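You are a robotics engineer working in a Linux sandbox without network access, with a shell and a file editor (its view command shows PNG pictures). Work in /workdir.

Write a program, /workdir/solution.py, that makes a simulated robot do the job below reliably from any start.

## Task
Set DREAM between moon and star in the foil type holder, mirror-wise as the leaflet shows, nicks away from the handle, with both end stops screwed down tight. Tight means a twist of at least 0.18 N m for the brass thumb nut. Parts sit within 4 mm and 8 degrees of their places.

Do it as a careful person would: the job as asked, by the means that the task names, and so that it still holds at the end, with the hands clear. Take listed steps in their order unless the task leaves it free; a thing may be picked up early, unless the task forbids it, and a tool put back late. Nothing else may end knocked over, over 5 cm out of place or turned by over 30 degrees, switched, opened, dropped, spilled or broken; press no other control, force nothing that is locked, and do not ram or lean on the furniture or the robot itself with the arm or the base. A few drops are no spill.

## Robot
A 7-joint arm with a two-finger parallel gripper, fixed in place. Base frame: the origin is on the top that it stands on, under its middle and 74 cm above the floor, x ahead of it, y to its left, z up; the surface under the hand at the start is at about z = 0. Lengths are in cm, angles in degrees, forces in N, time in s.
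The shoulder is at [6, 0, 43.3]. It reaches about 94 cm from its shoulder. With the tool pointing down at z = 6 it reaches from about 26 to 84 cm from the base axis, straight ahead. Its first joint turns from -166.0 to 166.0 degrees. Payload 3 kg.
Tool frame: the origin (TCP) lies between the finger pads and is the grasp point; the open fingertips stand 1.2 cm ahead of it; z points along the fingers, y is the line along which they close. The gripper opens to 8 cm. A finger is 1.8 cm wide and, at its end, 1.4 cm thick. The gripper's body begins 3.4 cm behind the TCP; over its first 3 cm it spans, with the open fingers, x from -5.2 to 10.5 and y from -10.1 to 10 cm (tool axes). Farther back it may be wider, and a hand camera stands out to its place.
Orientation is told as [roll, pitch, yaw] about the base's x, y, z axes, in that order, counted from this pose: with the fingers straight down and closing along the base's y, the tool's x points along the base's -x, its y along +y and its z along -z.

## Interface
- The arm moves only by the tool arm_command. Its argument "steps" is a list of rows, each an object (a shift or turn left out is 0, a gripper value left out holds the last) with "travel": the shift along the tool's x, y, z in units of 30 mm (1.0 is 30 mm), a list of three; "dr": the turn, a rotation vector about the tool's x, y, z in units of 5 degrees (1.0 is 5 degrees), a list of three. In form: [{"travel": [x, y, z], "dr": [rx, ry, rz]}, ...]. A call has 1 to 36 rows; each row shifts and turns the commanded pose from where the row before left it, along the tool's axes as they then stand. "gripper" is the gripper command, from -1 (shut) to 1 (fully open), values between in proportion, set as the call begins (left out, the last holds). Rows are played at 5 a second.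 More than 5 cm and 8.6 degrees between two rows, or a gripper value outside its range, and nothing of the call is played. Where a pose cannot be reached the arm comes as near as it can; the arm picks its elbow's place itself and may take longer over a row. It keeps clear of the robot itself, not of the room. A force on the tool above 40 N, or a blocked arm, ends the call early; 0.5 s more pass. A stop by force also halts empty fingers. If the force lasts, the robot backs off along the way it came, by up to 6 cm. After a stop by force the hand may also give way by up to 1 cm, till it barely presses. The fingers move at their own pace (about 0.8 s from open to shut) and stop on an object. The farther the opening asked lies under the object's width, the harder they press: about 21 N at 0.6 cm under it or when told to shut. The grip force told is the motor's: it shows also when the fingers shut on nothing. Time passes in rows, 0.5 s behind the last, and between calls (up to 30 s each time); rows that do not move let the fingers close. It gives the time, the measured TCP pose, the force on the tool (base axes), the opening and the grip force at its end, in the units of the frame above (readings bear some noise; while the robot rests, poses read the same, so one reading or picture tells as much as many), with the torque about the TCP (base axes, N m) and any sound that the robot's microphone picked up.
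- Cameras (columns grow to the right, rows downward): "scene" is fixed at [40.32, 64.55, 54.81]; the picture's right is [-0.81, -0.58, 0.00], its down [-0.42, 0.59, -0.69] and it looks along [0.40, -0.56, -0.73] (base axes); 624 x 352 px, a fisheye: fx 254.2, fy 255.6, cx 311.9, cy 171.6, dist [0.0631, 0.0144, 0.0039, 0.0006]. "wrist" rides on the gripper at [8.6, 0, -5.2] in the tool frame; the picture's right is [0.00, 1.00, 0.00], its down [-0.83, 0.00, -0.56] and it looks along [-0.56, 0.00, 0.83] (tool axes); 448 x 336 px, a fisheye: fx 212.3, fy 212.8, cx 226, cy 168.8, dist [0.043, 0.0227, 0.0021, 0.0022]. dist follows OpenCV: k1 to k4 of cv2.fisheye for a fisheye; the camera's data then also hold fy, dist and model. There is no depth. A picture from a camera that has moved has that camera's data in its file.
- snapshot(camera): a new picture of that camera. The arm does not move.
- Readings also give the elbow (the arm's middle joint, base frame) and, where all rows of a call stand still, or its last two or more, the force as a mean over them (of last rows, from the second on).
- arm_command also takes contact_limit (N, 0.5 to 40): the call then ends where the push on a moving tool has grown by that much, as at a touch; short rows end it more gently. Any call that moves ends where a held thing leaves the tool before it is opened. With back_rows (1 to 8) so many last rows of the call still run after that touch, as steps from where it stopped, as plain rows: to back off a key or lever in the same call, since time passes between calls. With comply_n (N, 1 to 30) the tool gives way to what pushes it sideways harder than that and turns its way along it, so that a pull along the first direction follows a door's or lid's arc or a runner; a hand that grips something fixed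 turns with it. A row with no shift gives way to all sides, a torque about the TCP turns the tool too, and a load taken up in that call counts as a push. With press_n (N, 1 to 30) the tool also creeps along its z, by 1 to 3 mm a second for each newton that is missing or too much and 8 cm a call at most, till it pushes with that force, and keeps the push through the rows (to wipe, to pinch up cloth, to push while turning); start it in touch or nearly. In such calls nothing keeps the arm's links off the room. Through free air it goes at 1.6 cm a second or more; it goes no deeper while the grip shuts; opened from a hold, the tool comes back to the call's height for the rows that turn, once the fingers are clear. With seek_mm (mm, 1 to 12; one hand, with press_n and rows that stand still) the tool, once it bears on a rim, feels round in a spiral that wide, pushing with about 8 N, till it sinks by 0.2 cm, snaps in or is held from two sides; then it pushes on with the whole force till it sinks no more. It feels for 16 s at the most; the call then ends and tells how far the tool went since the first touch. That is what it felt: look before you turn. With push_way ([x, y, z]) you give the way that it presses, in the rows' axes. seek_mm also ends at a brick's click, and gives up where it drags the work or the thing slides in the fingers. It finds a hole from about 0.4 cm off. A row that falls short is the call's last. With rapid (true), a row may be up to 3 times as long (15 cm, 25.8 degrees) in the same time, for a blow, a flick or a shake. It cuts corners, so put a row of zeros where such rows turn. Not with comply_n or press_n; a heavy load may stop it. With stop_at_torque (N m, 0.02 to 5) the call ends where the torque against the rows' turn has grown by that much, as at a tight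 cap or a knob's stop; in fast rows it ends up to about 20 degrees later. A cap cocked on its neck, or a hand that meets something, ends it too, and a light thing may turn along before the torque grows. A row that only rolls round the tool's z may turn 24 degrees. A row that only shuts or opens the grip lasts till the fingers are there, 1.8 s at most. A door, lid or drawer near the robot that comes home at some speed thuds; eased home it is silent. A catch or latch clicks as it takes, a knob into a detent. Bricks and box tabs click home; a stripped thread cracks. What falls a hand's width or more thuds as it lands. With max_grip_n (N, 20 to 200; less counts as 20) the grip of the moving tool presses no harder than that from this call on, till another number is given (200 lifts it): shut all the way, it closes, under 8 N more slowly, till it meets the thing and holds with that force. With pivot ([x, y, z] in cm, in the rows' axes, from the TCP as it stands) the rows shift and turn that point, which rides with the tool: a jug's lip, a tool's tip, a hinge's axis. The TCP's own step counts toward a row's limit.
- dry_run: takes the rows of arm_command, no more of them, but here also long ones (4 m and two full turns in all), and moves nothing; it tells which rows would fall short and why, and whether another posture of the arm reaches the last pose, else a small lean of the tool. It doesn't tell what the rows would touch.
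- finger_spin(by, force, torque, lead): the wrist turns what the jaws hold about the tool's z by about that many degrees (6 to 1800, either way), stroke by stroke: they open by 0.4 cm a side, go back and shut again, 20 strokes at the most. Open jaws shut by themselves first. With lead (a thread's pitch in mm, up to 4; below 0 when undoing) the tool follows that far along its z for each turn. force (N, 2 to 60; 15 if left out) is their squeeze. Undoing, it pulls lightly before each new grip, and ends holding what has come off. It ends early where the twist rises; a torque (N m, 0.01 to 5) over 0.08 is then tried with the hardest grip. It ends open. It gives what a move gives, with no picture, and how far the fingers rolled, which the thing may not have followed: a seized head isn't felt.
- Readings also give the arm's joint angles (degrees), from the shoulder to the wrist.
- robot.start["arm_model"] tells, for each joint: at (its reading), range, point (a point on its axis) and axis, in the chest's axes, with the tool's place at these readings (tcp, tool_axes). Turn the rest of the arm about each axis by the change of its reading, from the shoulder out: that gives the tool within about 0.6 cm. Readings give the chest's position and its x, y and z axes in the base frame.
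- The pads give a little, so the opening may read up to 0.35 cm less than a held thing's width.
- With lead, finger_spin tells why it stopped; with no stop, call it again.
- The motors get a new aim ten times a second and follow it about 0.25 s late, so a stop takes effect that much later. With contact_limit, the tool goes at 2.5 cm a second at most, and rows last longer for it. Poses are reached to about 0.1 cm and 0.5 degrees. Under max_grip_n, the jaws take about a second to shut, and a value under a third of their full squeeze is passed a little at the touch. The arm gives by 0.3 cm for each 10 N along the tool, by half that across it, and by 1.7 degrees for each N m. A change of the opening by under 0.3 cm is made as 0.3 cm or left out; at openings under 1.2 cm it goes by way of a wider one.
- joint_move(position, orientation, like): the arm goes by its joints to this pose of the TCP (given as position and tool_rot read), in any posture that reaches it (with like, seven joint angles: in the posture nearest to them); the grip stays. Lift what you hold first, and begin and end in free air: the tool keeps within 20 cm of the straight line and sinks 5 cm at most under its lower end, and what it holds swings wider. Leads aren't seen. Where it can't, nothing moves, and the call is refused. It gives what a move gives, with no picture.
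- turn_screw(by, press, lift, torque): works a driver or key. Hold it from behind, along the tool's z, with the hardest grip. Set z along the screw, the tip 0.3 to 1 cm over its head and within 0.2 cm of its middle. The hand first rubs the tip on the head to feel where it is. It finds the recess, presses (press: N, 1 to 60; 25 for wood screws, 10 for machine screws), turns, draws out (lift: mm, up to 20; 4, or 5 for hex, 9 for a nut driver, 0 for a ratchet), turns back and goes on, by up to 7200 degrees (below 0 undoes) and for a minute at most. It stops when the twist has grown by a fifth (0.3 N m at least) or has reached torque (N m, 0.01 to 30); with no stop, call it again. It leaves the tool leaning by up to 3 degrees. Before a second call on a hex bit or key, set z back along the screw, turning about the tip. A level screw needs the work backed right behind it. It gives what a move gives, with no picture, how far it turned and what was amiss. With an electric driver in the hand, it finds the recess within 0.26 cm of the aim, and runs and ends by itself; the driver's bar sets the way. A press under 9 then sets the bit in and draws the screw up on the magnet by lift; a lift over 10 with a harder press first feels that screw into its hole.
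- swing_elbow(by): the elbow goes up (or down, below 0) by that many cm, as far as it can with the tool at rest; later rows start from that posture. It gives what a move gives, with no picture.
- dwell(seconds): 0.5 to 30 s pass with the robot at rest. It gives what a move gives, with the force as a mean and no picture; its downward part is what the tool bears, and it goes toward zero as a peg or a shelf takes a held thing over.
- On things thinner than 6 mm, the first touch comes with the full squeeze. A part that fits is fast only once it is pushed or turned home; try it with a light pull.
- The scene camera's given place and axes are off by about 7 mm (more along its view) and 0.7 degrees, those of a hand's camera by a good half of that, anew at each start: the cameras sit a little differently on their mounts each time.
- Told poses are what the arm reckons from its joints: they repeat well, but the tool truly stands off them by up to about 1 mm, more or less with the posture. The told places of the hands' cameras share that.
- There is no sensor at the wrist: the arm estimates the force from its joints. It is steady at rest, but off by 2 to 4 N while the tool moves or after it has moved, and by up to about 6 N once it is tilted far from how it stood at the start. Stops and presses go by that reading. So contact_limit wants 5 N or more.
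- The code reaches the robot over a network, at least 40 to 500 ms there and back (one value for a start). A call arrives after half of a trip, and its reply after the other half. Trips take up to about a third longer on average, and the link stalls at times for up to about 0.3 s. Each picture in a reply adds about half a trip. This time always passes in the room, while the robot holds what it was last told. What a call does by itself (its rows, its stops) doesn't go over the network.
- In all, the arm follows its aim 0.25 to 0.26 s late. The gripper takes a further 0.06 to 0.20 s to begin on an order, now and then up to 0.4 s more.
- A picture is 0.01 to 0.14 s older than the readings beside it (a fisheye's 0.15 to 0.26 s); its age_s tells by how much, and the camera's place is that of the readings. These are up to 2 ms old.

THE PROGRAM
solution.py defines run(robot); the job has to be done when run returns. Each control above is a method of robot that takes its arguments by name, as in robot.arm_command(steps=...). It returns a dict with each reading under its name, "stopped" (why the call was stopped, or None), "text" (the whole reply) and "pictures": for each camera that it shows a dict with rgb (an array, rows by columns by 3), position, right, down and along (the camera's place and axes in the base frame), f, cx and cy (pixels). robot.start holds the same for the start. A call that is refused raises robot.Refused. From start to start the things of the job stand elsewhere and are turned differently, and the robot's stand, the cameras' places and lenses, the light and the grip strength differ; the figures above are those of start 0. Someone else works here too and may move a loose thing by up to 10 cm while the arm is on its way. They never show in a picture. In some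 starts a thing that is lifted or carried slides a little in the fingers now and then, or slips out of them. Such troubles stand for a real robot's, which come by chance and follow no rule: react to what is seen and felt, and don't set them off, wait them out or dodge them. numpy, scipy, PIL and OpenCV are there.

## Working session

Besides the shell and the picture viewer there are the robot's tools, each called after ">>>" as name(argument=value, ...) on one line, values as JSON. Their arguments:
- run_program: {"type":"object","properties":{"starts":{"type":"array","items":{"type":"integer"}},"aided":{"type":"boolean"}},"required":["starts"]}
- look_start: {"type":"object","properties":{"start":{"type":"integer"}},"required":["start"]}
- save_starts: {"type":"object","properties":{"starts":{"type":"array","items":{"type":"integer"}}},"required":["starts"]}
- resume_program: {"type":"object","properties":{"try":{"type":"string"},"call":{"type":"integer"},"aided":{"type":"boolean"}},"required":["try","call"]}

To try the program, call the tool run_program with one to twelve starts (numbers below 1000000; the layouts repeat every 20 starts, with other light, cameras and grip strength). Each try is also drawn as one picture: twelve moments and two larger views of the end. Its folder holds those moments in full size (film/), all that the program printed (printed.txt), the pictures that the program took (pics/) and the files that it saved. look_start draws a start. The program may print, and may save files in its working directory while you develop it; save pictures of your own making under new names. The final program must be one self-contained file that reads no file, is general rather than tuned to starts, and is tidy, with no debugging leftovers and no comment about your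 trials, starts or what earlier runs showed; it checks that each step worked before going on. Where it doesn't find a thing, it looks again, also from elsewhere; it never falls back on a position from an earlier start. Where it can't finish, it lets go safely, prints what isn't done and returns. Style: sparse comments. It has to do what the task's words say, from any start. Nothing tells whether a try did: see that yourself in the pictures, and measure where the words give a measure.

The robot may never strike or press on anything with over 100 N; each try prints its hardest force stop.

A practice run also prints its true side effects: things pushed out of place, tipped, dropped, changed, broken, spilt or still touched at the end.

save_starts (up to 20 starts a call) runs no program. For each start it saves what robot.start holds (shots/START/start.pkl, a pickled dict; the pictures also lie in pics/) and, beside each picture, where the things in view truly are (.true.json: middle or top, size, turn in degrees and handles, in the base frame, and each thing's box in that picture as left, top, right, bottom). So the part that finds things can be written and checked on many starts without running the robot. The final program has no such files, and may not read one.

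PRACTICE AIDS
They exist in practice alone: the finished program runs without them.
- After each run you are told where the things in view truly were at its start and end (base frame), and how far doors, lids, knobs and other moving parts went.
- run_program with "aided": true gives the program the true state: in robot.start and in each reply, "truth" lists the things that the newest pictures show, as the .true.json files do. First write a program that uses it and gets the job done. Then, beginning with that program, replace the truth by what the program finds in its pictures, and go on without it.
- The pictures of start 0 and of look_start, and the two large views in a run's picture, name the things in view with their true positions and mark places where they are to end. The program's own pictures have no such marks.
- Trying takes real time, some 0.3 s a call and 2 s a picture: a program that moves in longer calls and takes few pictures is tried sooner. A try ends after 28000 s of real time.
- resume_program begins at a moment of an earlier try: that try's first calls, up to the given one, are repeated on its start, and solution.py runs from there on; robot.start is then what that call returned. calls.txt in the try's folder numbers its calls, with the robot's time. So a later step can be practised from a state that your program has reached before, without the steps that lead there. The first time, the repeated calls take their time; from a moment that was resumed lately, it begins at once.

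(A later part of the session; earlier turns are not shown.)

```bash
    def find(self, kind, near):
        """The loose part of that kind that lies nearest; looks round for it if none is known."""
        scene = self.scene
        places = self.missed[::-1] + [t.place for t in scene.all("board", "holder")]
        searches = [lambda place=place: self.look_round(place) for place in places]
        for search in [lambda: None, *searches[:len(self.missed)], self.survey, *searches]:
            search()
            self.inspect_all()
            loose = [p for p in scene.all(kind) if p.seat is None]
            if loose:
                return min(loose, key=lambda p: norm(p.place - near))
        raise Trouble(f"the {kind} is not to be found")

    def lose(self, part, why):
        if part in self.scene.things:
            self.scene.things.remove(part)
        self.missed = [*self.missed[-1:], part.place]
        return Trouble(f"the {part.kind} {why}")

    def measure_holder(self, views):
        """Measures the holder as the arm sees it in its present posture; False if it is not where it was."""
        scene, holder = self.scene, self.scene.holder
        level = flat(*holder.place[:2], 0, heading(holder.T[:3, 0]))
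        T, found = fit(holder.shape, holder.T, views, SHOWN, (8, 5, 3, 2, 2), scene.solids(holder, self.held), level)
        LOG('  holder', found, offset(T, holder.T), T)  #D
        if found < 0.35 or apart(T, holder.T)[0] > 0.7:
            return False
        scene.put(holder, T)
        return True

    def view_holder(self):
        """Two fresh views of the holder, which is searched for if it has moved."""
        for search in (lambda: None, lambda: self.look_round(self.scene.holder.place), self.survey):
            search()
            views = self.two_looks(self.scene.holder.place + Z * FLOOR, 19)
            if self.measure_holder(views):
                return views
        raise Trouble("the holder is not to be found")


# ---------------------------------------------------------------- taking up and setting down

class Handler(Looker):
    def __init__(self, robot):
        super().__init__(robot)
        self.misread = np.eye(4)

    def fits_seat(self, part, grasp, seat):
        """Whether the part can be put on its seat with this grasp."""
        if seat is None or grasp.skew or grasp.down[2] > -0.5 or abs(grasp.lean) > (0 if part.kind == "nut" else 28):
            return False
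        if part.kind == "nut":
            return grasp.T[2, 3] < 1.4 and angle(grasp.T[:3, 2], -Z) < 6
        tool = self.scene.holder.T @ seat @ grasp.T
        neighbours = [s for p in self.scene.parts if p.seat is not None for s in p.solids]
        return (abs(grasp.closing[1]) > 0.5 and strain(tool) < 0.8
                and all(hand_room(shifted(tool, Z * up), grasp.width + 0.8, self.room(part)) > 0.17 for up in (0, 2, 4))
                and clearance(apply(tool, finger_points(grasp.width - 0.4)), neighbours) > -0.05)

    def plans(self, part, seat, *without):
        """Grasps with their opening and way in; those that bring the part nearest to its seat come first."""
        solids, options = self.room(part, *without), []
        for grasp in grasps(part):
            tool = part.T @ grasp.T
            rest = next(rests(part.kind, grasp), None)
            if strain(tool) < 1 and rest is not None:
                room = hand_room(tool, grasp.width + 0.8, solids)
                if room > 0.1:
                    direct = self.fits_seat(part, grasp, seat)
                    cost = grasp.cost + strain(tool) + effort(self.arm.T, tool) / 3 + 12 * max(0.3 - room, 0)
                    if direct and part.kind == "stop":
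                        cost -= 0.7 * grasp.T[0, 0]
                    options.append((cost + 4 * (not direct) + 7 * (1 - rest[2, 2]), grasp))
        for _, grasp in sorted(options, key=lambda o: o[0]):
            way = way_in(part, part.T, grasp, solids, 0.25) or way_in(part, part.T, grasp, solids, 0.1)
            if way:
                yield grasp, *way

    def take(self, part, seat=None):
        arm = self.arm
        for grasp, opening, way in itertools.islice(self.plans(part, seat), 14):
            tool = part.T @ grasp.T
            if self.go(shifted(tool, way * HOVER), [tool]):
                break
        else:
            if seat is not None:
                self.clear_round(part)
            raise Trouble(f"the {part.kind} is out of the hand's reach")
        LOG('take', part.kind, part.T, 'close', grasp.closing, 'lean', grasp.lean, grasp.T[:3, 3], opening)  #D
        arm.grip(opening)
        before = part.T
        views = self.pair_of_views() if self.fits_seat(part, grasp, seat) else [self.snap()]
        if not self.scene.confirm(part, views, SHOWN * (1, 1, len(views) - 0.7, 1, 1, 1)):
            raise self.lose(part, "is no longer where it was")
        if part.kind == "nut":
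            part.T = part.T @ flat(0, 0, 0, heading(part.T[:3, :3].T @ before[:3, 0]))
        tool = part.T @ grasp.T
        if apart(before, part.T)[0] > 0.8 or hand_room(tool, opening, self.room(part)) < -0.1:
            raise Trouble(f"the {part.kind} has shifted")
        if not arm.follow([shifted(tool, way * 3), tool], contact_limit=9):
            arm.move(shifted(tool, way * HOVER))
            raise self.lose(part, "could not be reached")
        arm.grip(0, rest=2)
        at = inv(part.T) @ arm.T
        grasp.T = pose(at[:3, 3] + grasp.closing * (grasp.closing @ (grasp.T - at)[:3, 3]), grasp.T[:3, :3])
        if not (1.4 if grasp.skew else grasp.width - 0.5) < arm.opening < grasp.width + 0.3:
            arm.grip(opening)
            arm.move(shifted(tool, way * HOVER))
            raise self.lose(part, "is not between the fingers")
        self.held, self.grasp, self.misread = part, grasp, np.eye(4)
        LOG('  grip', arm.opening, arm.reply['grip_force'])  #D
        seen = self.seen_grasp(self.snap())
        if seen is not None and (np.array(apart(seen, grasp.T)) < (0.45, 4)).all():
            self.misread = grasp.T @ inv(seen)
        if not arm.follow([shifted(arm.aim, Z * 0.25), shifted(tool, way * HOVER)], step=1.5):
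            raise Trouble(f"the {part.kind} did not come up")

    def clear_round(self, part):
        """Sets aside a neighbour that is still to be fitted and keeps the hand from the part."""
        for other in sorted(self.movable(), key=lambda p: norm(p.place - part.place)):
            if other is not part and norm(other.place - part.place) < 12 and next(self.plans(other, None), None) \
                    and next(self.plans(part, None, other), None):
                self.take(other)
                return self.set_down()

    def movable(self):
        return [p for p in self.scene.all(*LINE, "nut", "stop") if p.seat is None]

    def seen_grasp(self, view):
        """The grasp as the view shows it, or None if the part is not to be made out."""
        frame = np.kron(np.eye(2), view.tool[:3, :3])
        prior = frame / np.square((0.6, 0.05, 0.6, 1, 12, 20 if self.grasp.skew else 1)) @ frame.T
        before = view.tool @ inv(self.grasp.T)
        T, found = max((fit(self.held.shape, before, [view], prior, reach) for reach in ((4, 3, 2, 2), (14, 10, 7, 4, 3, 2))),
                       key=lambda result: result[1])
        LOG('  hold', found, offset(inv(view.tool) @ T @ inv(self.misread), inv(self.grasp.T)))  #D
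        return self.misread @ inv(T) @ view.tool if found > 0.35 else None

    def check_hold(self, view):
        """Takes note of any slide of the part in the fingers; False if it cannot be measured."""
        seen = self.seen_grasp(view)
        if seen is not None and (np.array(apart(inv(seen), inv(self.grasp.T))) > (0.1, 1.5)).any():
            self.grasp.T = seen
        return seen is not None

    def let_go(self, way=Z, play=0.9):
        arm, part = self.arm, self.held
        part.T = arm.T @ inv(self.grasp.T)
        arm.grip(min(self.grasp.width + play, 8))
        self.held = None
        arm.move(shifted(arm.aim, way * HOVER), step=1.5, rest=2)

    def free_spots(self, taken=()):
        """Roomy places on the bench, inside the ring of things that are known to stand on it."""
        holder = self.scene.holder
        P = apply(holder.T, lattice(36, 26, 2).reshape(-1, 3)) * (1, 1, 0)
        standing = np.vstack([STAND[1].surface(20)] + [apply(t.T, t.shape.skin) for t in self.scene.things])
        ring = cv2.convexHull(np.float32(standing[standing[:, 2] < 1, :2]))
        inside = np.array([cv2.pointPolygonTest(ring, (x, y), True) for x, y, _ in P])
        room = np.min([s.distance(P + Z * z) for s in [*self.room(), *taken] if s is not TABLE for z in (0.5, 8)], 0)
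        radius = norm((P - SHOULDER)[:, :2], axis=1)
        merit = (np.minimum(room, 12) + np.minimum(inside, 5) - 0.15 * norm(P - holder.place, axis=1)
                 - 0.5 * np.maximum(np.abs(radius - 47) - 9, 0))
        merit[(room < 5) | (inside < 2)] = -np.inf
        for _ in range(3):
            if np.isfinite(merit.max()):
                spot = P[merit.argmax()]
                merit[norm(P - spot, axis=1) < 9] = -np.inf
                yield spot

    def landings(self, part, grasp, taken=()):
        """Ways to set a grasped part on the bench: its pose at the release and at rest, the opening and the way out."""
        solids, options = self.room(part), []
        for rest, (rank, spot), yaw, tip in itertools.product(
                rests(part.kind, grasp), enumerate(self.free_spots(taken)), range(0, 360, 20), (0, 6, -6, 12, -12)):
            T = resting(part.kind, *spot[:2], turn(Z * yaw) @ turn(Y * tip) @ rest, 0.04)
            tool = T @ grasp.T
            cost = 7 * (1 - rest[2, 2]) + rank + abs(tip) / 5 + effort(self.arm.T, tool) + 2 * strain(tool)
            options.append((cost + abs(polar(tool)[4]) / 30, T, resting(part.kind, *spot[:2], turn(Z * yaw) @ rest, 0)))
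        for _, T, lying in sorted(options, key=lambda o: o[0]):
            if way := way_in(part, T, grasp, solids, 0.1):
                yield T, lying, *way

    def set_down(self, taken=()):
        """Puts the held part on a free spot, as upright as the grasp allows, to take it anew."""
        arm, part, grasp = self.arm, self.held, self.grasp
        for T, lying, opening, way in itertools.islice(self.landings(part, grasp, taken), 10):
            if self.go(shifted(T @ grasp.T, way * HOVER), [T @ grasp.T]):
                break
        else:
            raise Trouble(f"there is no place to set the {part.kind} down")
        LOG('set down', T)  #D
        tool = T @ grasp.T
        self.check_hold(self.snap())
        T = tool @ inv(grasp.T)
        tool = resting(part.kind, *T[:2, 3], T[:3, :3], 0.03) @ grasp.T
        arm.move(shifted(tool, way * 1.5))
        arm.move(tool, step=0.3, contact_limit=7)
        self.let_go(way, opening - grasp.width)
        part.T, part.slack = pose(np.r_[part.place[:2], lying[2, 3]], lying[:3, :3]), FLAT
        if grasp.skew or not self.scene.confirm(part, [self.snap()], FLAT):
            self.lose(part, "has to be looked at anew")

    def drag_holder(self, goal):
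        """Slides the holder over the bench, held by its block beside the handle."""
        arm, holder = self.arm, self.scene.holder
        holds = [flat(x, 0, 2.7, yaw) @ pose(R=TOOL_DOWN) for x in (2.2, -2.2, 4.5, -4.5) for yaw in (0, 180)]
        for hold in sorted(holds, key=lambda G: abs(G[0, 3]) + effort(arm.T, holder.T @ G)):
            path = [between(holder.T, goal, share) @ hold for share in np.linspace(0, 1, 6)]
            if all(hand_room(T, 6.2, self.room(holder)) > 0.3 and strain(T) < 0.9 for T in path) \
                    and self.go(shifted(path[0], Z * HOVER), path):
                break
        else:
            return False
        LOG('drag', holder.T, goal)  #D
        arm.grip(6.2)
        if self.measure_holder([self.snap()]) and arm.move(shifted(holder.T @ hold, Z * HOVER)) \
                and arm.move(holder.T @ hold, contact_limit=9):
            arm.grip(0)
            if abs(arm.opening - 5) < 0.5:
                arm.follow(path[1:], step=0.6, twist=2)
                self.scene.put(holder, arm.T @ inv(hold))
            arm.grip(6.2)
        arm.move(shifted(arm.aim, Z * (HOVER + 1)), step=1.5)
        self.view_holder()
        return True


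# ---------------------------------------------------------------- the job

TIGHT = 0.33


def leaflet_steps():
    """Kinds and seats in the leaflet's order. Both ends of the line are packed to their stops; the R gets the slack."""
    ends = [flat(0, 0, 0, yaw) for yaw in (0, 180)]
    steps = [("stop", end @ flat(STUD_X - HOLE_X, 0, PLATE_TOP + 1.3)) for end in ends]
    steps += [("nut", end @ flat(STUD_X, 0, PLATE_TOP + FOOT + 1.05)) for end in ends[::-1]]
    middle = 0.0
    for side, kinds in ((-1, LINE[:4]), (1, LINE[:4:-1])):
        edge = LINE_END
        for kind in kinds:
            edge -= FACES[kind][0] + 0.03
            steps.append((kind, flat(side * (edge + FACES[kind][0] / 2), 0, FLOOR + 1)))
        middle += side * edge / 2
    return steps + [("R", flat(middle, 0, FLOOR + 1))]


class Job(Handler):
    def __init__(self, robot):
        super().__init__(robot)
        self.steps = leaflet_steps()
        self.fitted = {}
        self.dragged = np.eye(4)

    # ---- the holder's place

    def move_holder(self, goals):
        """Slides the holder to the first of the goals that it has a free way to."""
        holder, loose = self.scene.holder, self.movable()
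        rim = holder.shape.skin[::9]
        fixed = [s for s in self.room(holder, *loose, *self.fitted.values()) if s is not TABLE]
        need = min(1.0, clearance(apply(holder.T, rim), fixed) - 0.2)
        for goal in goals:
            stations = [between(holder.T, goal, share) for share in np.linspace(1, 0.1, 7)]
            if all(clearance(apply(H, rim), fixed, 1.0) >= need for H in stations):
                for part in loose:
                    if any(clearance(apply(H, rim), part.solids, 1.0) < 0.7 for H in stations):
                        self.take(part)
                        self.set_down([s for H in stations for s in holder.solids_at(H)])
                before = holder.T
                try:
                    if self.drag_holder(goal):
                        return
                finally:
                    self.dragged = self.dragged @ inv(before) @ holder.T
        raise Trouble("the holder cannot be slid to where the hand has room")

    def working_places(self):
        holder = self.scene.holder
        solids = self.room(holder, *self.scene.parts)
        rim, loose = holder.shape.skin[::9], [s for p in self.movable() for s in p.solids]
        moves = itertools.product(np.arange(-15, 15.1, 1.5), np.arange(-15, 15.1, 1.5), range(-40, 41, 10))
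        goals = [holder.T @ flat(x, y, 0, yaw) for x, y, yaw in moves]

        def cost(H):
            far, wide = apart(holder.T, H)
            behind = max(heading(p - SHOULDER) for p in apply(H, [X * STUD_X, X * -STUD_X])) - 100
            return far + wide / 4 + max(behind, 0) / 3 + 4 * (clearance(apply(H, rim), loose, 1.0) < 0.7)

        return (H for H in sorted(goals, key=cost) if workable(H, solids, 0.8))

    def make_room(self):
        """Slides the holder away from the robot's stand where that leaves the hand no room."""
        holder = self.scene.holder
        for _ in range(3):
            if workable(holder.T, self.room(holder, *self.scene.parts)):
                return
            self.move_holder(self.working_places())

    def put_holder_back(self):
        holder = self.scene.holder
        for _ in range(3):
            if (np.array(apart(self.dragged, np.eye(4))) < (2, 8)).all():
                return
            home = holder.T @ inv(self.dragged)
            self.move_holder([between(holder.T, home, share) for share in (1, 0.9, 0.8, 0.7, 0.6, 0.5)])

    # ---- fitting the parts

    def bring_over(self, seat):
        """Carries the held part over its seat and measures both there; gives the views, or None if the grasp will not do."""
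        tool = self.scene.holder.T @ seat @ self.grasp.T
        if not self.go(shifted(tool, Z * 3.8), [tool]):
            return None
        views = self.pair_of_views()
        self.require_hold()
        if not self.measure_holder(views):
            self.view_holder()
            raise Trouble("the holder has moved")
        return views if self.check_hold(views[-1]) and self.fits_seat(self.held, self.grasp, seat) else None

    def require_hold(self):
        if self.arm.opening < 1.0 or self.arm.dropped:
            raise Trouble(f"the {self.held.kind} slipped out of the fingers")

    def lower(self, seat, height, trials):
        """Lowers the held part from a height to its seat, trying shifts in turn where it is held up."""
        arm, H = self.arm, self.scene.holder.T
        for x, y in trials:
            tool = H @ shifted(seat, (x, y, 0.05)) @ self.grasp.T
            over = shifted(tool, Z * height)
            arm.move(over, rest=1)
            arm.settle(over)
            arm.move(shifted(arm.aim, Z * -height), step=0.25, contact_limit=6)
            self.require_hold()
            if arm.T[2, 3] < tool[2, 3] + 0.3:
                return True
            LOG('BLOCKED', x, y, offset(arm.T, tool))  #D
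            arm.move(shifted(arm.aim, Z * (over[2, 3] + 0.3 - arm.aim[2, 3])), rest=2)
            self.require_hold()
            if not self.check_hold(self.snap()):
                break
        arm.move(shifted(arm.aim, Z * 1.5))
        return False

    def set_stop(self, part, seat):
        trials = [(0, 0)] + [(r * np.cos(a), r * np.sin(a)) for r in (0.13, 0.26) for a in np.radians((0, 180, 60, 240, 120, 300))]
        if not (self.bring_over(seat) and self.lower(seat, STUD_TOP - PLATE_TOP + 0.3, trials)):
            return False
        self.let_go()
        return True

    def set_type(self, part, seat):
        arm, scene = self.arm, self.scene
        if not (views := self.bring_over(seat)):
            return False
        x, half = seat[0, 3], FACES[part.kind][0] / 2
        low, high, beside = -LINE_END + half, LINE_END - half, []
        for other in [p for p in self.fitted.values() if p.kind in FACES]:
            if abs(other.seat[0, 3] - x) < 3:
                beside.append(other)
                if scene.confirm(other, views, SHOWN):
                    other.seat = inv(scene.holder.T) @ other.T
            at, reach = other.seat[0, 3], half + FACES[other.kind][0] / 2
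            low, high = (max(low, at + reach), high) if at < x else (low, min(high, at - reach))
        play = min(0.6, (high - low) / 2)
        entry = min(max(x, low + play), high - play)
        LOG('  slot', low, high, entry)  #D
        trials = [(0, 0), (0.15, 0), (-0.15, 0), (0, 0.2), (0, -0.2), (0.3, 0), (-0.3, 0)]
        if not self.lower(shifted(seat, X * (entry - x)), 2.6, trials):
            for other in beside if play < 0.1 else []:
                self.unseat(other)
            return False
        if play > 0.3:
            arm.move(shifted(arm.aim, scene.holder.T[:3, 0] * (x - entry)), step=0.12, contact_limit=6)
        self.require_hold()
        self.let_go()
        return True

    def stroke(self, axis, span, pace, **options):
        """Turns the hand with the thread about a stud; gives whether the twist stopped it."""
        arm = self.arm
        start, depth = inv(axis) @ arm.aim, max((inv(axis) @ arm.aim)[2, 3] - 0.75, 0)
        turns = np.linspace(0, span, int(np.ceil(abs(span) / pace)) + 1)[1:]
        arm.follow([axis @ flat(0, 0, -min(a / 360 * PITCH, depth), -a) @ start for a in turns], **options)
        return "torque" in (arm.stopped or "")

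    def set_nut(self, part, seat):
        arm, holder = self.arm, self.scene.holder
        low, high = roll_range(apply(holder.T @ seat, Z * 0.75), self.room())
        seat = seat @ flat(0, 0, 0, polar(holder.T @ seat @ self.grasp.T)[3] - low)
        if not self.bring_over(seat):
            return False
        over = shifted(holder.T @ seat @ self.grasp.T, Z * (STUD_TOP - PLATE_TOP - FOOT + 0.25))
        arm.move(over, rest=1)
        arm.settle(over)
        arm.move(shifted(arm.aim, Z * -0.7), step=0.06, contact_limit=6)
        self.require_hold()
        LOG('  on stud', offset(arm.T @ inv(self.grasp.T), holder.T @ seat), low, high)  #D
        self.stroke(pose((holder.T @ seat)[:3, 3]), high - low, 7.5, stop_at_torque=TIGHT)
        self.require_hold()
        part.T, self.held = arm.T @ inv(self.grasp.T), None
        self.screw_down(part, seat)
        return True

    def screw_down(self, part, seat):
        """Runs a nut down its stud stroke by stroke, until it is seen on its seat and slow strokes meet the full twist."""
        arm = self.arm
        axis = pose((self.scene.holder.T @ seat)[:3, 3])
        low, high = roll_range(apply(axis, Z * 0.75), self.room(part))
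        state = polar(axis @ pose(R=TOOL_DOWN))
        stops = 0

        def upright(z, roll):
            return from_polar(np.r_[state[:2], z, roll, 0, 0])

        for _ in range(int(6000 / max(high - low, 60)) + 12):
            arm.grip(3.5)
            z, roll = polar(arm.aim)[2:4]
            start = max(low, min(roll, high - 60)) if stops else low
            arm.follow([upright(z, r) for r in np.linspace(roll, start, int(abs(roll - start) / 7.9) + 2)], rest=2)
            guess = pose((*axis[:2, 3], max(z - 0.85, axis[2, 3])))
            part.T, found = fit(part.shape, guess, [self.snap()], (0.03, 0.03, 0.5, 0.5, 0.5, 1), (10, 6, 4, 3, 2))
            height = part.place[2] - axis[2, 3]
            LOG('  nut', found, height, offset(part.T, guess), stops)  #D
            if found < 0.3 or stops > 2 and height < 0.3:
                break
            arm.move(upright(axis[2, 3] + max(height, 0) + 0.85, start))
            arm.grip(0)
            twist = min(TIGHT, 0.0095 * arm.reply["grip_force"])
            if stops > 2:
                self.stroke(axis, low - start, 7.5)
                stops = 0
            elif stops:
                stops = stops + 1 if self.stroke(axis, min(45, high - start), 2, stop_at_torque=twist) else 0
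            else:
                stops = int(self.stroke(axis, high - start, 7.5, stop_at_torque=0.85 * twist))
        arm.grip(3.5)
        arm.move(shifted(arm.aim, Z * HOVER), step=1.5, rest=2)
        if found < 0.3:
            raise self.lose(part, "came off its stud")
        if stops <= 2:
            raise Trouble("the nut does not get tight")

    def unseat(self, part):
        part.seat = None
        self.fitted = {step: p for step, p in self.fitted.items() if p is not part}

    def sits(self, part, seat, views, within):
        """Whether the views show the part on its seat; a part that they do not show is forgotten."""
        if not self.scene.confirm(part, views, SHOWN):
            self.lose(part, "is not on its seat")
            return False
        error = offset(inv(self.scene.holder.T) @ part.T, seat)
        LOG('SITS', part.kind, error, self.arm.reply['time_s'])  #D
        return norm(error[:2]) < within and abs(error[2]) < 0.3 and (part.kind == "nut" or norm(error[3:]) < 6)

    def fit_part(self, step):
        kind, seat = self.steps[step]
        if not self.held:
            self.make_room()
        place = (self.scene.holder.T @ seat)[:3, 3]
        part = self.held or self.find(kind, place)
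        if not self.held and kind == "nut" and norm((part.place - place)[:2]) < 0.4:
            raise Trouble("the nut does not get tight")
        if not self.held:
            self.take(part, seat)
        setter = {"stop": self.set_stop, "nut": self.set_nut}.get(kind, self.set_type)
        if not (self.fits_seat(part, self.grasp, seat) and setter(part, seat)):
            return self.set_down()
        views = self.pair_of_views()
        if not self.measure_holder(views):
            views = self.view_holder()
        part.T = self.scene.holder.T @ seat
        if self.sits(part, seat, views, 0.38):
            part.seat = inv(self.scene.holder.T) @ part.T
            self.fitted[step] = part

    def check_line(self):
        views = self.view_holder()
        for step, part in list(self.fitted.items()):
            if part.kind in FACES and not self.sits(part, self.steps[step][1], views, 0.35):
                self.unseat(part)
        return not self.left()

    def left(self):
        return [step for step in range(len(self.steps)) if step not in self.fitted]

    def recover(self):
        """After a failed step: gives up a part that is no longer in the fingers."""
        arm = self.arm
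        if self.held:
            arm.follow([], rest=3)
            if arm.dropped or arm.opening < 1.0:
                part, self.held = self.held, None
                part.T = arm.T
                self.lose(part, "slipped out")
                arm.grip(3.6)
                arm.move(shifted(arm.T, Z * max(10 - arm.T[2, 3], 0)), step=1.5)

    def persist(self, action, tries, done=None):
        """Repeats an action until it goes through, or until done() where that is given."""
        reason = "it did not work"
        for _ in range(tries):
            try:
                action()
                if done is None or done():
                    return
            except (Trouble, self.robot.Refused) as trouble:
                LOG('TROUBLE', trouble)  #D
                reason = trouble
                self.recover()
        raise Trouble(reason)

    def work(self):
        self.persist(self.get_bearings, 4)
        for _ in range(3 * len(self.steps)):
            if self.left():
                step = self.left()[0]
                self.persist(lambda: self.fit_part(step), 12, lambda: self.left()[:1] != [step] and not self.held)
                continue
            self.persist(self.check_line, 3)
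            if not self.left():
                before = self.scene.holder.T
                self.persist(self.put_holder_back, 3)
                if self.scene.holder.T is before:
                    return
        raise Trouble("the type does not stay in its places")

    def withdraw(self):
        """Sets down whatever is still in the fingers and lifts the hand clear."""
        arm = self.arm
        if self.held:
            try:
                self.set_down()
            except (Trouble, self.robot.Refused):
                self.recover()
        if self.held:
            arm.move(shifted(arm.T, Z * -arm.T[2, 3]), step=1.0, contact_limit=7)
            self.let_go()
        arm.move(shifted(arm.T, Z * max(16 - arm.T[2, 3], 0)), contact_limit=15)


def run(robot):
    robot = Spy(robot)  #D
    job = Job(robot)
    try:
        job.work()
    except Trouble as trouble:
        left = ", ".join(job.steps[step][0] for step in job.left()) or "the last check and the holder's return"
        print(f"Not done: {left} ({trouble}).")
    job.withdraw()
E
python3 - <<'E'
def sub(f,a,b,n=1):
    t=open(f).read(); assert a in t,(f,a); open(f,'w').write(t.replace(a,b,n))
f='/workdir/src/d_arm.py'
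sub(f,'''    def grip(self, opening):
        self.follow([], rest=1, gripper=float(np.clip(opening / 4 - 1, -1, 1)))
''','''    def grip(self, opening, rest=1):
        self.follow([], rest=rest, gripper=float(np.clip(opening / 4 - 1, -1, 1)))
        self.dropped = False
''')
sub(f,'''        self.aim = None
''','''        self.aim, self.dropped = None, False
''')
sub(f,'''        self.astray =''','''        self.dropped |= "left the tool" in (self.stopped or "")
        self.astray =''')
E
cat > dev/sub.py <<'E'
def sub(f,a,b,n=1):
    f='/workdir/src/'+f+'.py'; t=open(f).read(); assert a in t,(f,a); open(f,'w').write(t.replace(a,b,n))
E
cat > dev/t8.py <<'E'
# which first grasp does the planner choose for every part of every layout (true poses)?
import lib,time,re,ast
from lib import *
lay={}
for l in open('/workdir/tab.txt'):
    if l.startswith('=='): cur=lay.setdefault(int(l.split()[1]),[]); continue
    m=re.match(r'\s+(.*?)\s+(\(.*\)) (\[.*\]) (\S+) (\S+)',l)
    if m and kind_of(m[1]):
        c,s=ast.literal_eval(m[2]),ast.literal_eval(m[3]); cur.append(dict(name=m[1],centre=c,yaw=float(m[4]),tilt=float(m[5]),foot_top_z=[1.2 if c[2]-s[2]/2>.6 else 0]))
class A: T=from_polar(np.array([45,45,20,0,0,0.]))
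pickle.dump([],open(f'ims{sys.argv[1]}.pkl','wb'))
for n in list(lay)[int(sys.argv[1])::2]:
    j=Job.__new__(Job); j.arm=A; j.scene=Scene(); j.held=None; t0=time.time(); j.fitted={}; j.dragged=np.eye(4)
    j.scene.things=[Thing(kind_of(t['name']),true_pose(t)) for t in lay[n] if t['tilt']<20]
    o=[f'{n}:']; H=j.scene.holder
    def drag(goal): o.append(f'drag {offset(goal,H.T)[[0,1,5]]}'); H.T=goal; return True
    j.drag_holder=drag; j.take=lambda p:(o.append('away '+p.kind),j.scene.things.remove(p)); j.set_down=lambda t:0
    try: j.make_room()
    except Trouble as e: o.append(str(e))
    for p in j.scene.parts:
        if p.kind in 'KLP': continue
        seat=min([s for k,s in leaflet_steps() if k==p.kind],key=lambda s:norm((j.scene.holder.T@s)[:3,3]-p.place))
        pl=next(j.plans(p,seat),None)
        if pl is None: o.append(f'{p.kind}:NONE{p.place[:2]}{heading(p.T[:3,0]):.0f}'); continue
        d=j.fits_seat(p,pl[0],seat)
        if not d or pl[0].lean: o.append(f'{p.kind}:{"" if d else "skew" if pl[0].skew else "r"}{pl[0].lean}')
    print(*o,[s[:2].round().tolist() for s in j.free_spots()][:1],'%.0fs'%(time.time()-t0),flush=True)
E
python3 build.py && bash dev/both.sh t8.py
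```

```text
1905 lines
0: drag [3. 3. 0.] E:r0 M:r0 R:r20 moon:20 [[42.0, 13.0]] 8s
2: drag [3. 3. 0.] E:r0 R:r27 moon:20 star:r-10 [[42.0, 13.0]] 9s
4: drag [0. 9. 0.] M:r0 R:r48 moon:27 star:r0 [[26.0, 21.0]] 9s
6: drag [  1.5   4.5 -10. ] E:r0 M:r0 R:r41 moon:skew34 [[41.0, 12.0]] 10s
8: drag [3. 3. 0.] M:r0 R:r27 nut:r34 moon:27 [[42.0, 13.0]] 8s
10: drag [  1.5   6.  -10. ] E:r-10 M:r0 R:r48 moon:skew34 star:r-20 [[1.0, 38.0]] 7s
12: drag [3. 3. 0.] E:r0 M:r0 R:r34 nut:r-20 moon:27 [[42.0, 13.0]] 8s
14: drag [7.34 1.54 0.  ] E:r0 R:r34 moon:skew34 [[17.0, 37.0]] 8s
16: drag [3. 3. 0.] E:-20 M:r0 R:r27 nut:r-20 moon:20 [[14.0, 39.0]] 8s
18: D:-10 M:r0 R:r27 nut:r-27 moon:20 [[27.0, 40.0]] 5s
1: drag [0. 9. 0.] E:-20 M:r0 R:skew48 moon:27 [[42.0, 13.0]] 7s
3: drag [  1.5   4.5 -10. ] E:r0 M:r0 R:r34 moon:r34 [[42.0, 8.0]] 9s
5: drag [ -1.06   5.3  -30.  ] E:r41 M:20 R:r48 moon:skew27 star:-10 [[-20.0, 29.0]] 14s
7: D:r-20 E:20 M:r0 R:r27 nut:r27 moon:20 [[43.0, 10.0]] 6s
9: drag [3. 3. 0.] E:-20 R:r-20 nut:r-20 moon:20 [[34.0, 15.0]] 7s
11: drag [  1.5   4.5 -10. ] E:10 M:r0 R:r27 moon:20 [[37.0, 13.0]] 8s
13: drag [  1.5   4.5 -10. ] E:r0 M:r0 R:r-34 moon:20 [[41.0, 12.0]] 8s
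15: drag [  1.5   4.5 -10. ] M:r0 R:r27 nut:r-20 moon:20 [[42.0, 10.0]] 9s
17: E:r0 M:r0 R:r27 moon:20 star:r-34 [[43.0, 10.0]] 7s
19: drag [  1.5   4.5 -10. ] R:r27 moon:20 [[42.0, 12.0]] 7s
```

>>> run_program(starts=[100,103,104,107])

```text
start 100: the program ran to its end; ended at 469 s after 432 calls; force stops 2, the hardest at 41 N; side effects: none; picture: runs/013_start100/film.png
truly, at the start (base frame, cm): foil type holder middle [33.0, 30.0, 1.7], turned 0.0 degrees; star ornament middle [70.0, 16.2, 1.2], turned -69.0 degrees; brass letter m middle [-0.4, 31.6, 2.4], turned -180.0 degrees; brass letter a middle [57.2, 27.2, 2.4], turned -11.0 degrees; brass letter e middle [6.6, 31.2, 2.4], turned 3.0 degrees; brass letter r middle [-4.2, 25.1, 2.4], turned -9.0 degrees; brass letter d middle [66.7, 32.6, 2.4], turned -170.0 degrees; moon ornament middle [2.8, 24.7, 2.4], turned 84.0 degrees; black end stop middle [-2.7, 42.2, 2.5], turned 45.0 degrees; black end stop middle [60.7, 41.5, 2.5], turned -5.0 degrees; brass thumb nut middle [8.1, 42.7, 2.2], turned 110.0 degrees; brass thumb nut middle [77.5, 27.4, 1.3], turned 82.0 degrees; foil type leaflet middle [33.0, 60.0, 13.3], turned 0.0 degrees; brass letter k middle [9.8, 24.3, 2.4], turned -3.0 degrees; first type board middle [3.2, 32.2, 0.6], turned -3.0 degrees; brass letter l middle [61.2, 33.6, 2.4], turned 178.0 degrees
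truly, at the end (base frame, cm): foil type holder middle [35.5, 32.1, 1.7], turned 1.0 degrees; star ornament middle [70.0, 16.2, 1.2], turned -69.0 degrees; brass letter m middle [-0.4, 31.6, 2.4], turned -180.0 degrees; brass letter a middle [57.2, 27.2, 2.4], turned -11.0 degrees; brass letter e middle [6.6, 31.2, 2.4], turned 3.0 degrees; brass letter r middle [-4.2, 25.1, 2.4], turned -9.0 degrees; brass letter d middle [66.7, 32.6, 2.4], turned -170.0 degrees; moon ornament middle [2.8, 24.7, 2.4], turned 84.0 degrees; black end stop middle [-2.7, 42.2, 2.5], turned 45.0 degrees; black end stop middle [41.9, 12.3, 1.3], turned -40.0 degrees; brass thumb nut middle [8.1, 42.7, 2.2], turned 110.0 degrees; brass thumb nut middle [77.5, 27.4, 1.3], turned 82.0 degrees; brass letter p middle [64.1, 26.6, 2.4], turned -8.0 degrees; brass letter l middle [61.2, 33.6, 2.4], turned 178.0 degrees; brass letter k middle [9.8, 24.3, 2.4], turned -3.0 degrees; second type board middle [64.8, 34.1, 0.6], turned -5.0 degrees
Not done: stop, stop, nut, nut, star, M, A, E, moon, D, R (it did not work).

start 103: the program ran to its end; ended at 612 s after 478 calls; force stops 4, the hardest at 57 N; side effects: none; picture: runs/013_start103/film.png
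truly, at the start (base frame, cm): foil type holder middle [28.0, 30.0, 1.7], turned 0.0 degrees; star ornament middle [44.6, 24.2, 1.2], turned 143.0 degrees; brass letter m middle [-7.6, 30.1, 2.4], turned 177.0 degrees; brass letter a middle [51.4, 23.7, 2.4], turned -6.0 degrees; brass letter e middle [-0.7, 29.4, 2.4], turned 0.0 degrees; brass letter r middle [-11.8, 23.8, 2.4], turned -12.0 degrees; brass letter d middle [61.8, 30.5, 2.4], turned -84.0 degrees; moon ornament middle [-4.8, 23.1, 2.4], turned 81.0 degrees; black end stop middle [-8.1, 38.0, 2.5], turned -6.0 degrees; black end stop middle [50.1, 40.0, 2.5], turned 127.0 degrees; brass thumb nut middle [-12.2, 48.0, 1.0], turned -141.0 degrees; brass thumb nut middle [49.3, 28.4, 2.2], turned 82.0 degrees
truly, at the end (base frame, cm): foil type holder middle [30.8, 37.3, 1.7], turned -1.0 degrees; star ornament middle [44.6, 24.2, 1.2], turned 143.0 degrees; brass letter m middle [-7.6, 30.1, 2.4], turned 177.0 degrees; brass letter a middle [51.4, 23.7, 2.4], turned -6.0 degrees; brass letter e middle [-0.7, 29.4, 2.4], turned 0.0 degrees; brass letter r middle [-11.8, 23.8, 2.4], turned -12.0 degrees; brass letter d middle [61.8, 30.5, 2.4], turned -84.0 degrees; moon ornament middle [-4.8, 23.1, 2.4], turned 81.0 degrees; black end stop middle [40.0, 9.1, 2.0], turned -60.0 degrees; black end stop middle [40.0, 10.6, 1.3], turned -70.0 degrees; brass thumb nut middle [-12.2, 48.0, 1.0], turned -141.0 degrees; brass thumb nut middle [49.3, 28.4, 2.2], turned 82.0 degrees; brass letter p middle [58.4, 23.8, 2.4], turned -3.0 degrees; brass letter l middle [54.8, 30.4, 2.4], turned -177.0 degrees; second type board middle [58.3, 31.3, 0.6], turned 0.0 degrees; brass letter k middle [2.2, 22.4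, 2.4], turned -6.0 degrees
Not done: stop, stop, nut, nut, star, M, A, E, moon, D, R (the stop did not come up).

start 104: the program ran to its end; ended at 478 s after 404 calls; force stops 1, the hardest at 40 N; side effects: none; picture: runs/013_start104/film.png
truly, at the start (base frame, cm): foil type holder middle [18.0, 30.0, 1.7], turned 0.0 degrees; star ornament middle [38.2, 19.6, 1.2], turned 178.0 degrees; brass letter a middle [43.7, 27.5, 2.4], turned 115.0 degrees; brass letter e middle [-7.8, 33.0, 2.4], turned 59.0 degrees; brass letter d middle [54.4, 34.1, 2.4], turned -105.0 degrees; black end stop middle [44.2, 40.0, 2.5], turned 0.0 degrees; brass thumb nut middle [45.2, 47.3, 1.0], turned 9.0 degrees; brass letter p middle [49.0, 25.5, 2.4], turned -3.0 degrees; brass letter l middle [45.5, 32.2, 2.4], turned -177.0 degrees; second type board middle [49.0, 33.0, 0.6], turned 0.0 degrees
truly, at the end (base frame, cm): foil type holder middle [17.4, 37.9, 1.7], turned 3.0 degrees; star ornament middle [38.2, 19.6, 1.2], turned 178.0 degrees; brass letter m middle [-15.8, 30.4, 2.4], turned -172.0 degrees; brass letter a middle [43.7, 27.5, 2.4], turned 115.0 degrees; brass letter e middle [-7.8, 33.0, 2.4], turned 59.0 degrees; brass letter d middle [54.4, 34.1, 2.4], turned -105.0 degrees; black end stop middle [-19.8, 36.7, 2.5], turned 141.0 degrees; black end stop middle [9.2, 43.6, 1.3], turned 60.0 degrees; brass thumb nut middle [-11.3, 39.0, 2.2], turned 152.0 degrees; brass thumb nut middle [45.2, 47.3, 1.0], turned 9.0 degrees; foil type leaflet middle [13.8, 58.9, 13.3], turned 2.0 degrees; brass letter k middle [-4.8, 24.7, 2.4], turned 5.0 degrees; first type board middle [-12.4, 31.5, 0.6], turned 5.0 degrees; brass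 letter l middle [45.5, 32.2, 2.4], turned -177.0 degrees; ten dollar note middle [20.0, 85.0, 18.0], its own corners [[16.7, 92.8, 18.0], [16.7, 77.2, 18.0], [23.3, 77.2, 18.0], [23.3, 92.8, 18.0]], 100% lying open; second type board middle [49.0, 33.0, 0.6], turned 0.0 degrees
Not done: stop, stop, nut, nut, star, M, A, E, moon, D, R (it did not work).

start 107: the program ran to its end; ended at 635 s after 207 calls; force stops 0; side effects: none; picture: runs/013_start107/film.png
truly, at the start (base frame, cm): foil type holder middle [43.0, 30.0, 1.7], turned 0.0 degrees; star ornament middle [79.6, 15.5, 1.2], turned -154.0 degrees; brass letter m middle [8.9, 30.4, 2.4], turned 178.0 degrees; brass letter a middle [68.2, 25.0, 2.4], turned 2.0 degrees; brass letter e middle [15.9, 29.8, 2.4], turned 1.0 degrees; brass letter r middle [4.9, 24.0, 2.4], turned -11.0 degrees; brass letter d middle [77.6, 33.1, 2.4], turned -76.0 degrees; moon ornament middle [11.8, 23.4, 2.4], turned 82.0 degrees; black end stop middle [8.2, 38.3, 2.5], turned -5.0 degrees; black end stop middle [65.4, 40.2, 2.5], turned -141.0 degrees; brass thumb nut middle [1.0, 45.1, 1.0], turned -147.0 degrees; brass thumb nut middle [76.6, 44.8, 2.2], turned 150.0 degrees; brass letter l middle [70.7, 32.1, 2.4], turned -169.0 degrees; brass letter p middle [75.1, 26.0, 2.4], turned 5.0 degrees; second type board middle [74.0, 33.4, 0.6], turned 8.0 degrees; foil type leaflet middle [41.9, 60.1, 13.3], turned 1.0 degrees
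truly, at the end (base frame, cm): foil type holder middle [43.0, 30.0, 1.7], turned 0.0 degrees; star ornament middle [79.6, 15.5, 1.2], turned -154.0 degrees; brass letter m middle [8.9, 30.4, 2.4], turned 178.0 degrees; brass letter a middle [68.2, 25.0, 2.4], turned 2.0 degrees; brass letter e middle [15.9, 29.8, 2.4], turned 1.0 degrees; brass letter r middle [4.9, 24.0, 2.4], turned -11.0 degrees; brass letter d middle [77.6, 33.1, 2.4], turned -76.0 degrees; moon ornament middle [11.8, 23.4, 2.4], turned 82.0 degrees; black end stop middle [8.2, 38.3, 2.5], turned -5.0 degrees; black end stop middle [65.4, 40.2, 2.5], turned -141.0 degrees; brass thumb nut middle [1.0, 45.1, 1.0], turned -147.0 degrees; brass thumb nut middle [76.6, 44.8, 2.2], turned 150.0 degrees; first type board middle [12.4, 30.9, 0.6], turned -5.0 degrees; brass letter k middle [18.8, 22.9, 2.4], turned -5.0 degrees; dollar coin middle [18.0, 79.0, 18.1], turned -90.0 degrees; foil type leaflet middle [41.9, 60.1, 13.3], turned 1.0 degrees
Not done: stop, stop, nut, nut, star, M, A, E, moon, D, R (the stop is out of the hand's reach).
```

```bash
cd /workdir && cat > dev/lg <<'E'
#!/bin/bash
# lg RUN FROM TO [pattern-to-exclude]
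grep -v "${4:-  mv \|  id \|  thing\|?}" /workdir/runs/$1*/log.txt | awk -F'|' -v a=${2:-0} -v b=${3:-9999} '$1>=a && $1<=b' | sed 's/ up \[-\?0.0,-\?0.0,1.0\]//g; s/; the commanded pose is now the measured one//' | cut -c1-${W:-170}
E
chmod +x dev/lg; dev/lg 013_start100 | head -32; echo; dev/lg 013_start107 | head -14; dev/lg 013_start107 0 9999 xxx | grep -m3 -B1 'stopped in'
```

```text
59|29 mount [-0.09,-0.04,0.22,-0.22,-0.14,0.09] 91.70
61|30 drag <[33.05,26.15,0.01] yaw -0.1> <[36.05,29.14,0.01] yaw -0.1>
63|30   holder 0.66 [0.01,-0.02,0.07,-0.02,0.04,-0.11] <[33.06,26.12,0.08] yaw -0.2>
75|31   holder 0.81 [-0.24,-0.01,0.01,0.11,-0.4,-0.02] <[33.55,26.82,0.01] yaw 0.7>
77|32 drag <[33.55,26.82,0.01] yaw 0.7> <[36.53,28.35,0.01] yaw 0.7>
79|32   holder 0.66 [0.01,0.03,0.01,-0.02,-0.03,-0.04] <[33.56,26.85,0.02] yaw 0.6>
91|33   holder 0.82 [-0.05,0.03,0.03,0.02,-0.29,-0.01] <[33.66,26.92,0.03] yaw 0.8>
93|34 drag <[33.66,26.92,0.03] yaw 0.8> <[36.64,28.46,0.03] yaw 0.8>
95|35   holder 0.66 [0.04,0.01,-0.02,-0.02,-0.03,-0.05] <[33.7,26.93,0.02] yaw 0.7>
107|36   holder 0.80 [-0.55,-0.01,0.27,0.2,-0.21,0.01] <[35.65,28.22,0.03] yaw 1.4>
109|36 take stop <[60.64,41.45,2.5] yaw -4.4> close [-0.0,-1.0,-0.0] lean 0 [-1.9,0.0,0.2] 3.90
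115|37   confirm stop 1.80 [-0.09,0.06,0.0,-0.01,-0.03,-0.45]
117|37   grip 2.54 39.00
118|37   hold 0.00 [-0.0,0.0,0.0,-0.0,-0.0,-0.0]
126|37   holder 0.78 [-0.19,0.03,0.01,0.05,-0.0,-0.02] <[35.46,28.25,0.03] yaw 1.4>
126|37   hold 0.00 [-0.0,0.0,0.0,-0.0,0.0,-0.0]
128|37 set down <[41.84,12.4,1.34] yaw -40.0>
129|38   hold 0.00 [0.0,0.0,0.0,-0.0,0.0,0.0]
134|38   confirm stop 1.79 [0.04,0.0,-0.0,-0.0,-0.0,-0.12]
136|38 take stop <[41.8,12.41,1.3] yaw -40.1> close [-0.0,-1.0,-0.0] lean 0 [-1.9,0.0,0.2] 3.90
142|39   confirm stop 1.80 [-0.02,0.0,-0.0,-0.01,-0.02,-0.01]
144|39   grip 2.54 38.50
145|39   hold 0.00 [-0.0,0.0,-0.0,-0.0,0.0,0.0]
153|40   holder 0.70 [0.06,-0.03,-0.0,-0.0,0.04,-0.07] <[35.52,28.22,0.03] yaw 1.3>
153|40   hold 0.00 [-0.0,0.0,0.0,-0.0,-0.0,0.0]
155|40 set down <[41.88,12.37,1.34] yaw -40.0>
156|40   hold 0.00 [0.0,0.0,0.0,0.0,0.0,0.0]
161|40   confirm stop 1.80 [0.05,0.0,0.0,0.0,-0.0,0.04]
163|40 take stop <[41.84,12.38,1.3] yaw -40.0> close [-0.0,-1.0,-0.0] lean 0 [-1.9,0.0,0.2] 3.90
169|41   confirm stop 1.81 [-0.01,-0.01,-0.03,-0.04,-0.03,-0.07]
171|41   grip 2.54 39.40
172|41   hold 0.00 [-0.0,0.0,0.0,0.0,0.0,0.0]

89|157   dry 8 [0.18,52.71,8.12] row 8 (row 8 (row 8: joint 5, 6 at its end (1 is at the shoulder); short by 1.7 cm and 3.0 degrees; another posture of the arm reaches th
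90|157   dry 9 [0.18,52.71,8.12] row 9 (row 9 (row 9: joint 5, 6 at its end (1 is at the shoulder); short by 1.8 cm and 4.0 degrees; another posture of the arm reaches th
91|157   dry 12 [0.18,52.71,8.12] row 12 (row  (row 12: joint 5, 6 at its end (1 is at the shoulder); short by 1.6 cm and 5.0 degrees; another posture of the arm reaches 
92|158   dry 8 [-0.86,53.28,7.35] row 7, 8 (ro (row 7: joint 5, 6 at its end (1 is at the shoulder); short by 1.2 cm and 1.0 degrees; another posture of the arm reaches t
93|158   dry 8 [-0.86,53.28,7.35] row 7, 8 (ro (row 7: joint 5, 6 at its end (1 is at the shoulder); short by 1.6 cm and 1.0 degrees; another posture of the arm reaches t
94|158   dry 9 [-0.86,53.28,7.35] row 8, 9 (ro (row 8: joint 5, 6 at its end (1 is at the shoulder); short by 1.9 cm and 3.0 degrees; another posture of the arm reaches t
95|158   dry 8 [1.8,53.29,7.35] row 7, 8 (ro (row 7: joint 5, 6 at its end (1 is at the shoulder); short by 1.1 cm and 2.0 degrees; another posture of the arm reaches the
96|158   dry 9 [1.8,53.29,7.35] row 8, 9 (ro (row 8: joint 5, 6 at its end (1 is at the shoulder); short by 1.1 cm and 2.0 degrees; another posture of the arm reaches the
97|158   dry 9 [1.8,53.29,7.35] row 8, 9 (ro (row 8: joint 5, 6 at its end (1 is at the shoulder); short by 1.1 cm and 2.0 degrees; another posture of the arm reaches the
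101|159   dry 18 [4.3,31.11,9.32] row 18 (row  (row 18: joint 2, 7 at its end (1 is at the shoulder); short by 0.7 cm and 12.0 degrees; another posture of the arm reaches
102|159   dry 19 [4.3,31.11,9.32] row 19 (row  (row 19: joint 2, 7 at its end (1 is at the shoulder); short by 0.7 cm and 11.0 degrees; another posture of the arm reaches
103|159   dry 19 [4.3,31.11,9.32] row 19 (row  (row 19: joint 2, 7 at its end (1 is at the shoulder); short by 0.6 cm and 12.0 degrees; another posture of the arm reaches
104|159   dry 19 [6.7,30.8,9.32] row 19 (row  (row 19: the arm would meet the robot's body; short by 0.9 cm and 15.0 degrees; another posture of the arm reaches the last 
105|160   dry 20 [6.7,30.8,9.32] row 19, 20 ( (row 19: the arm would meet the robot's body; short by 0.2 cm and 3.0 degrees; another posture of the arm reaches the last p
```

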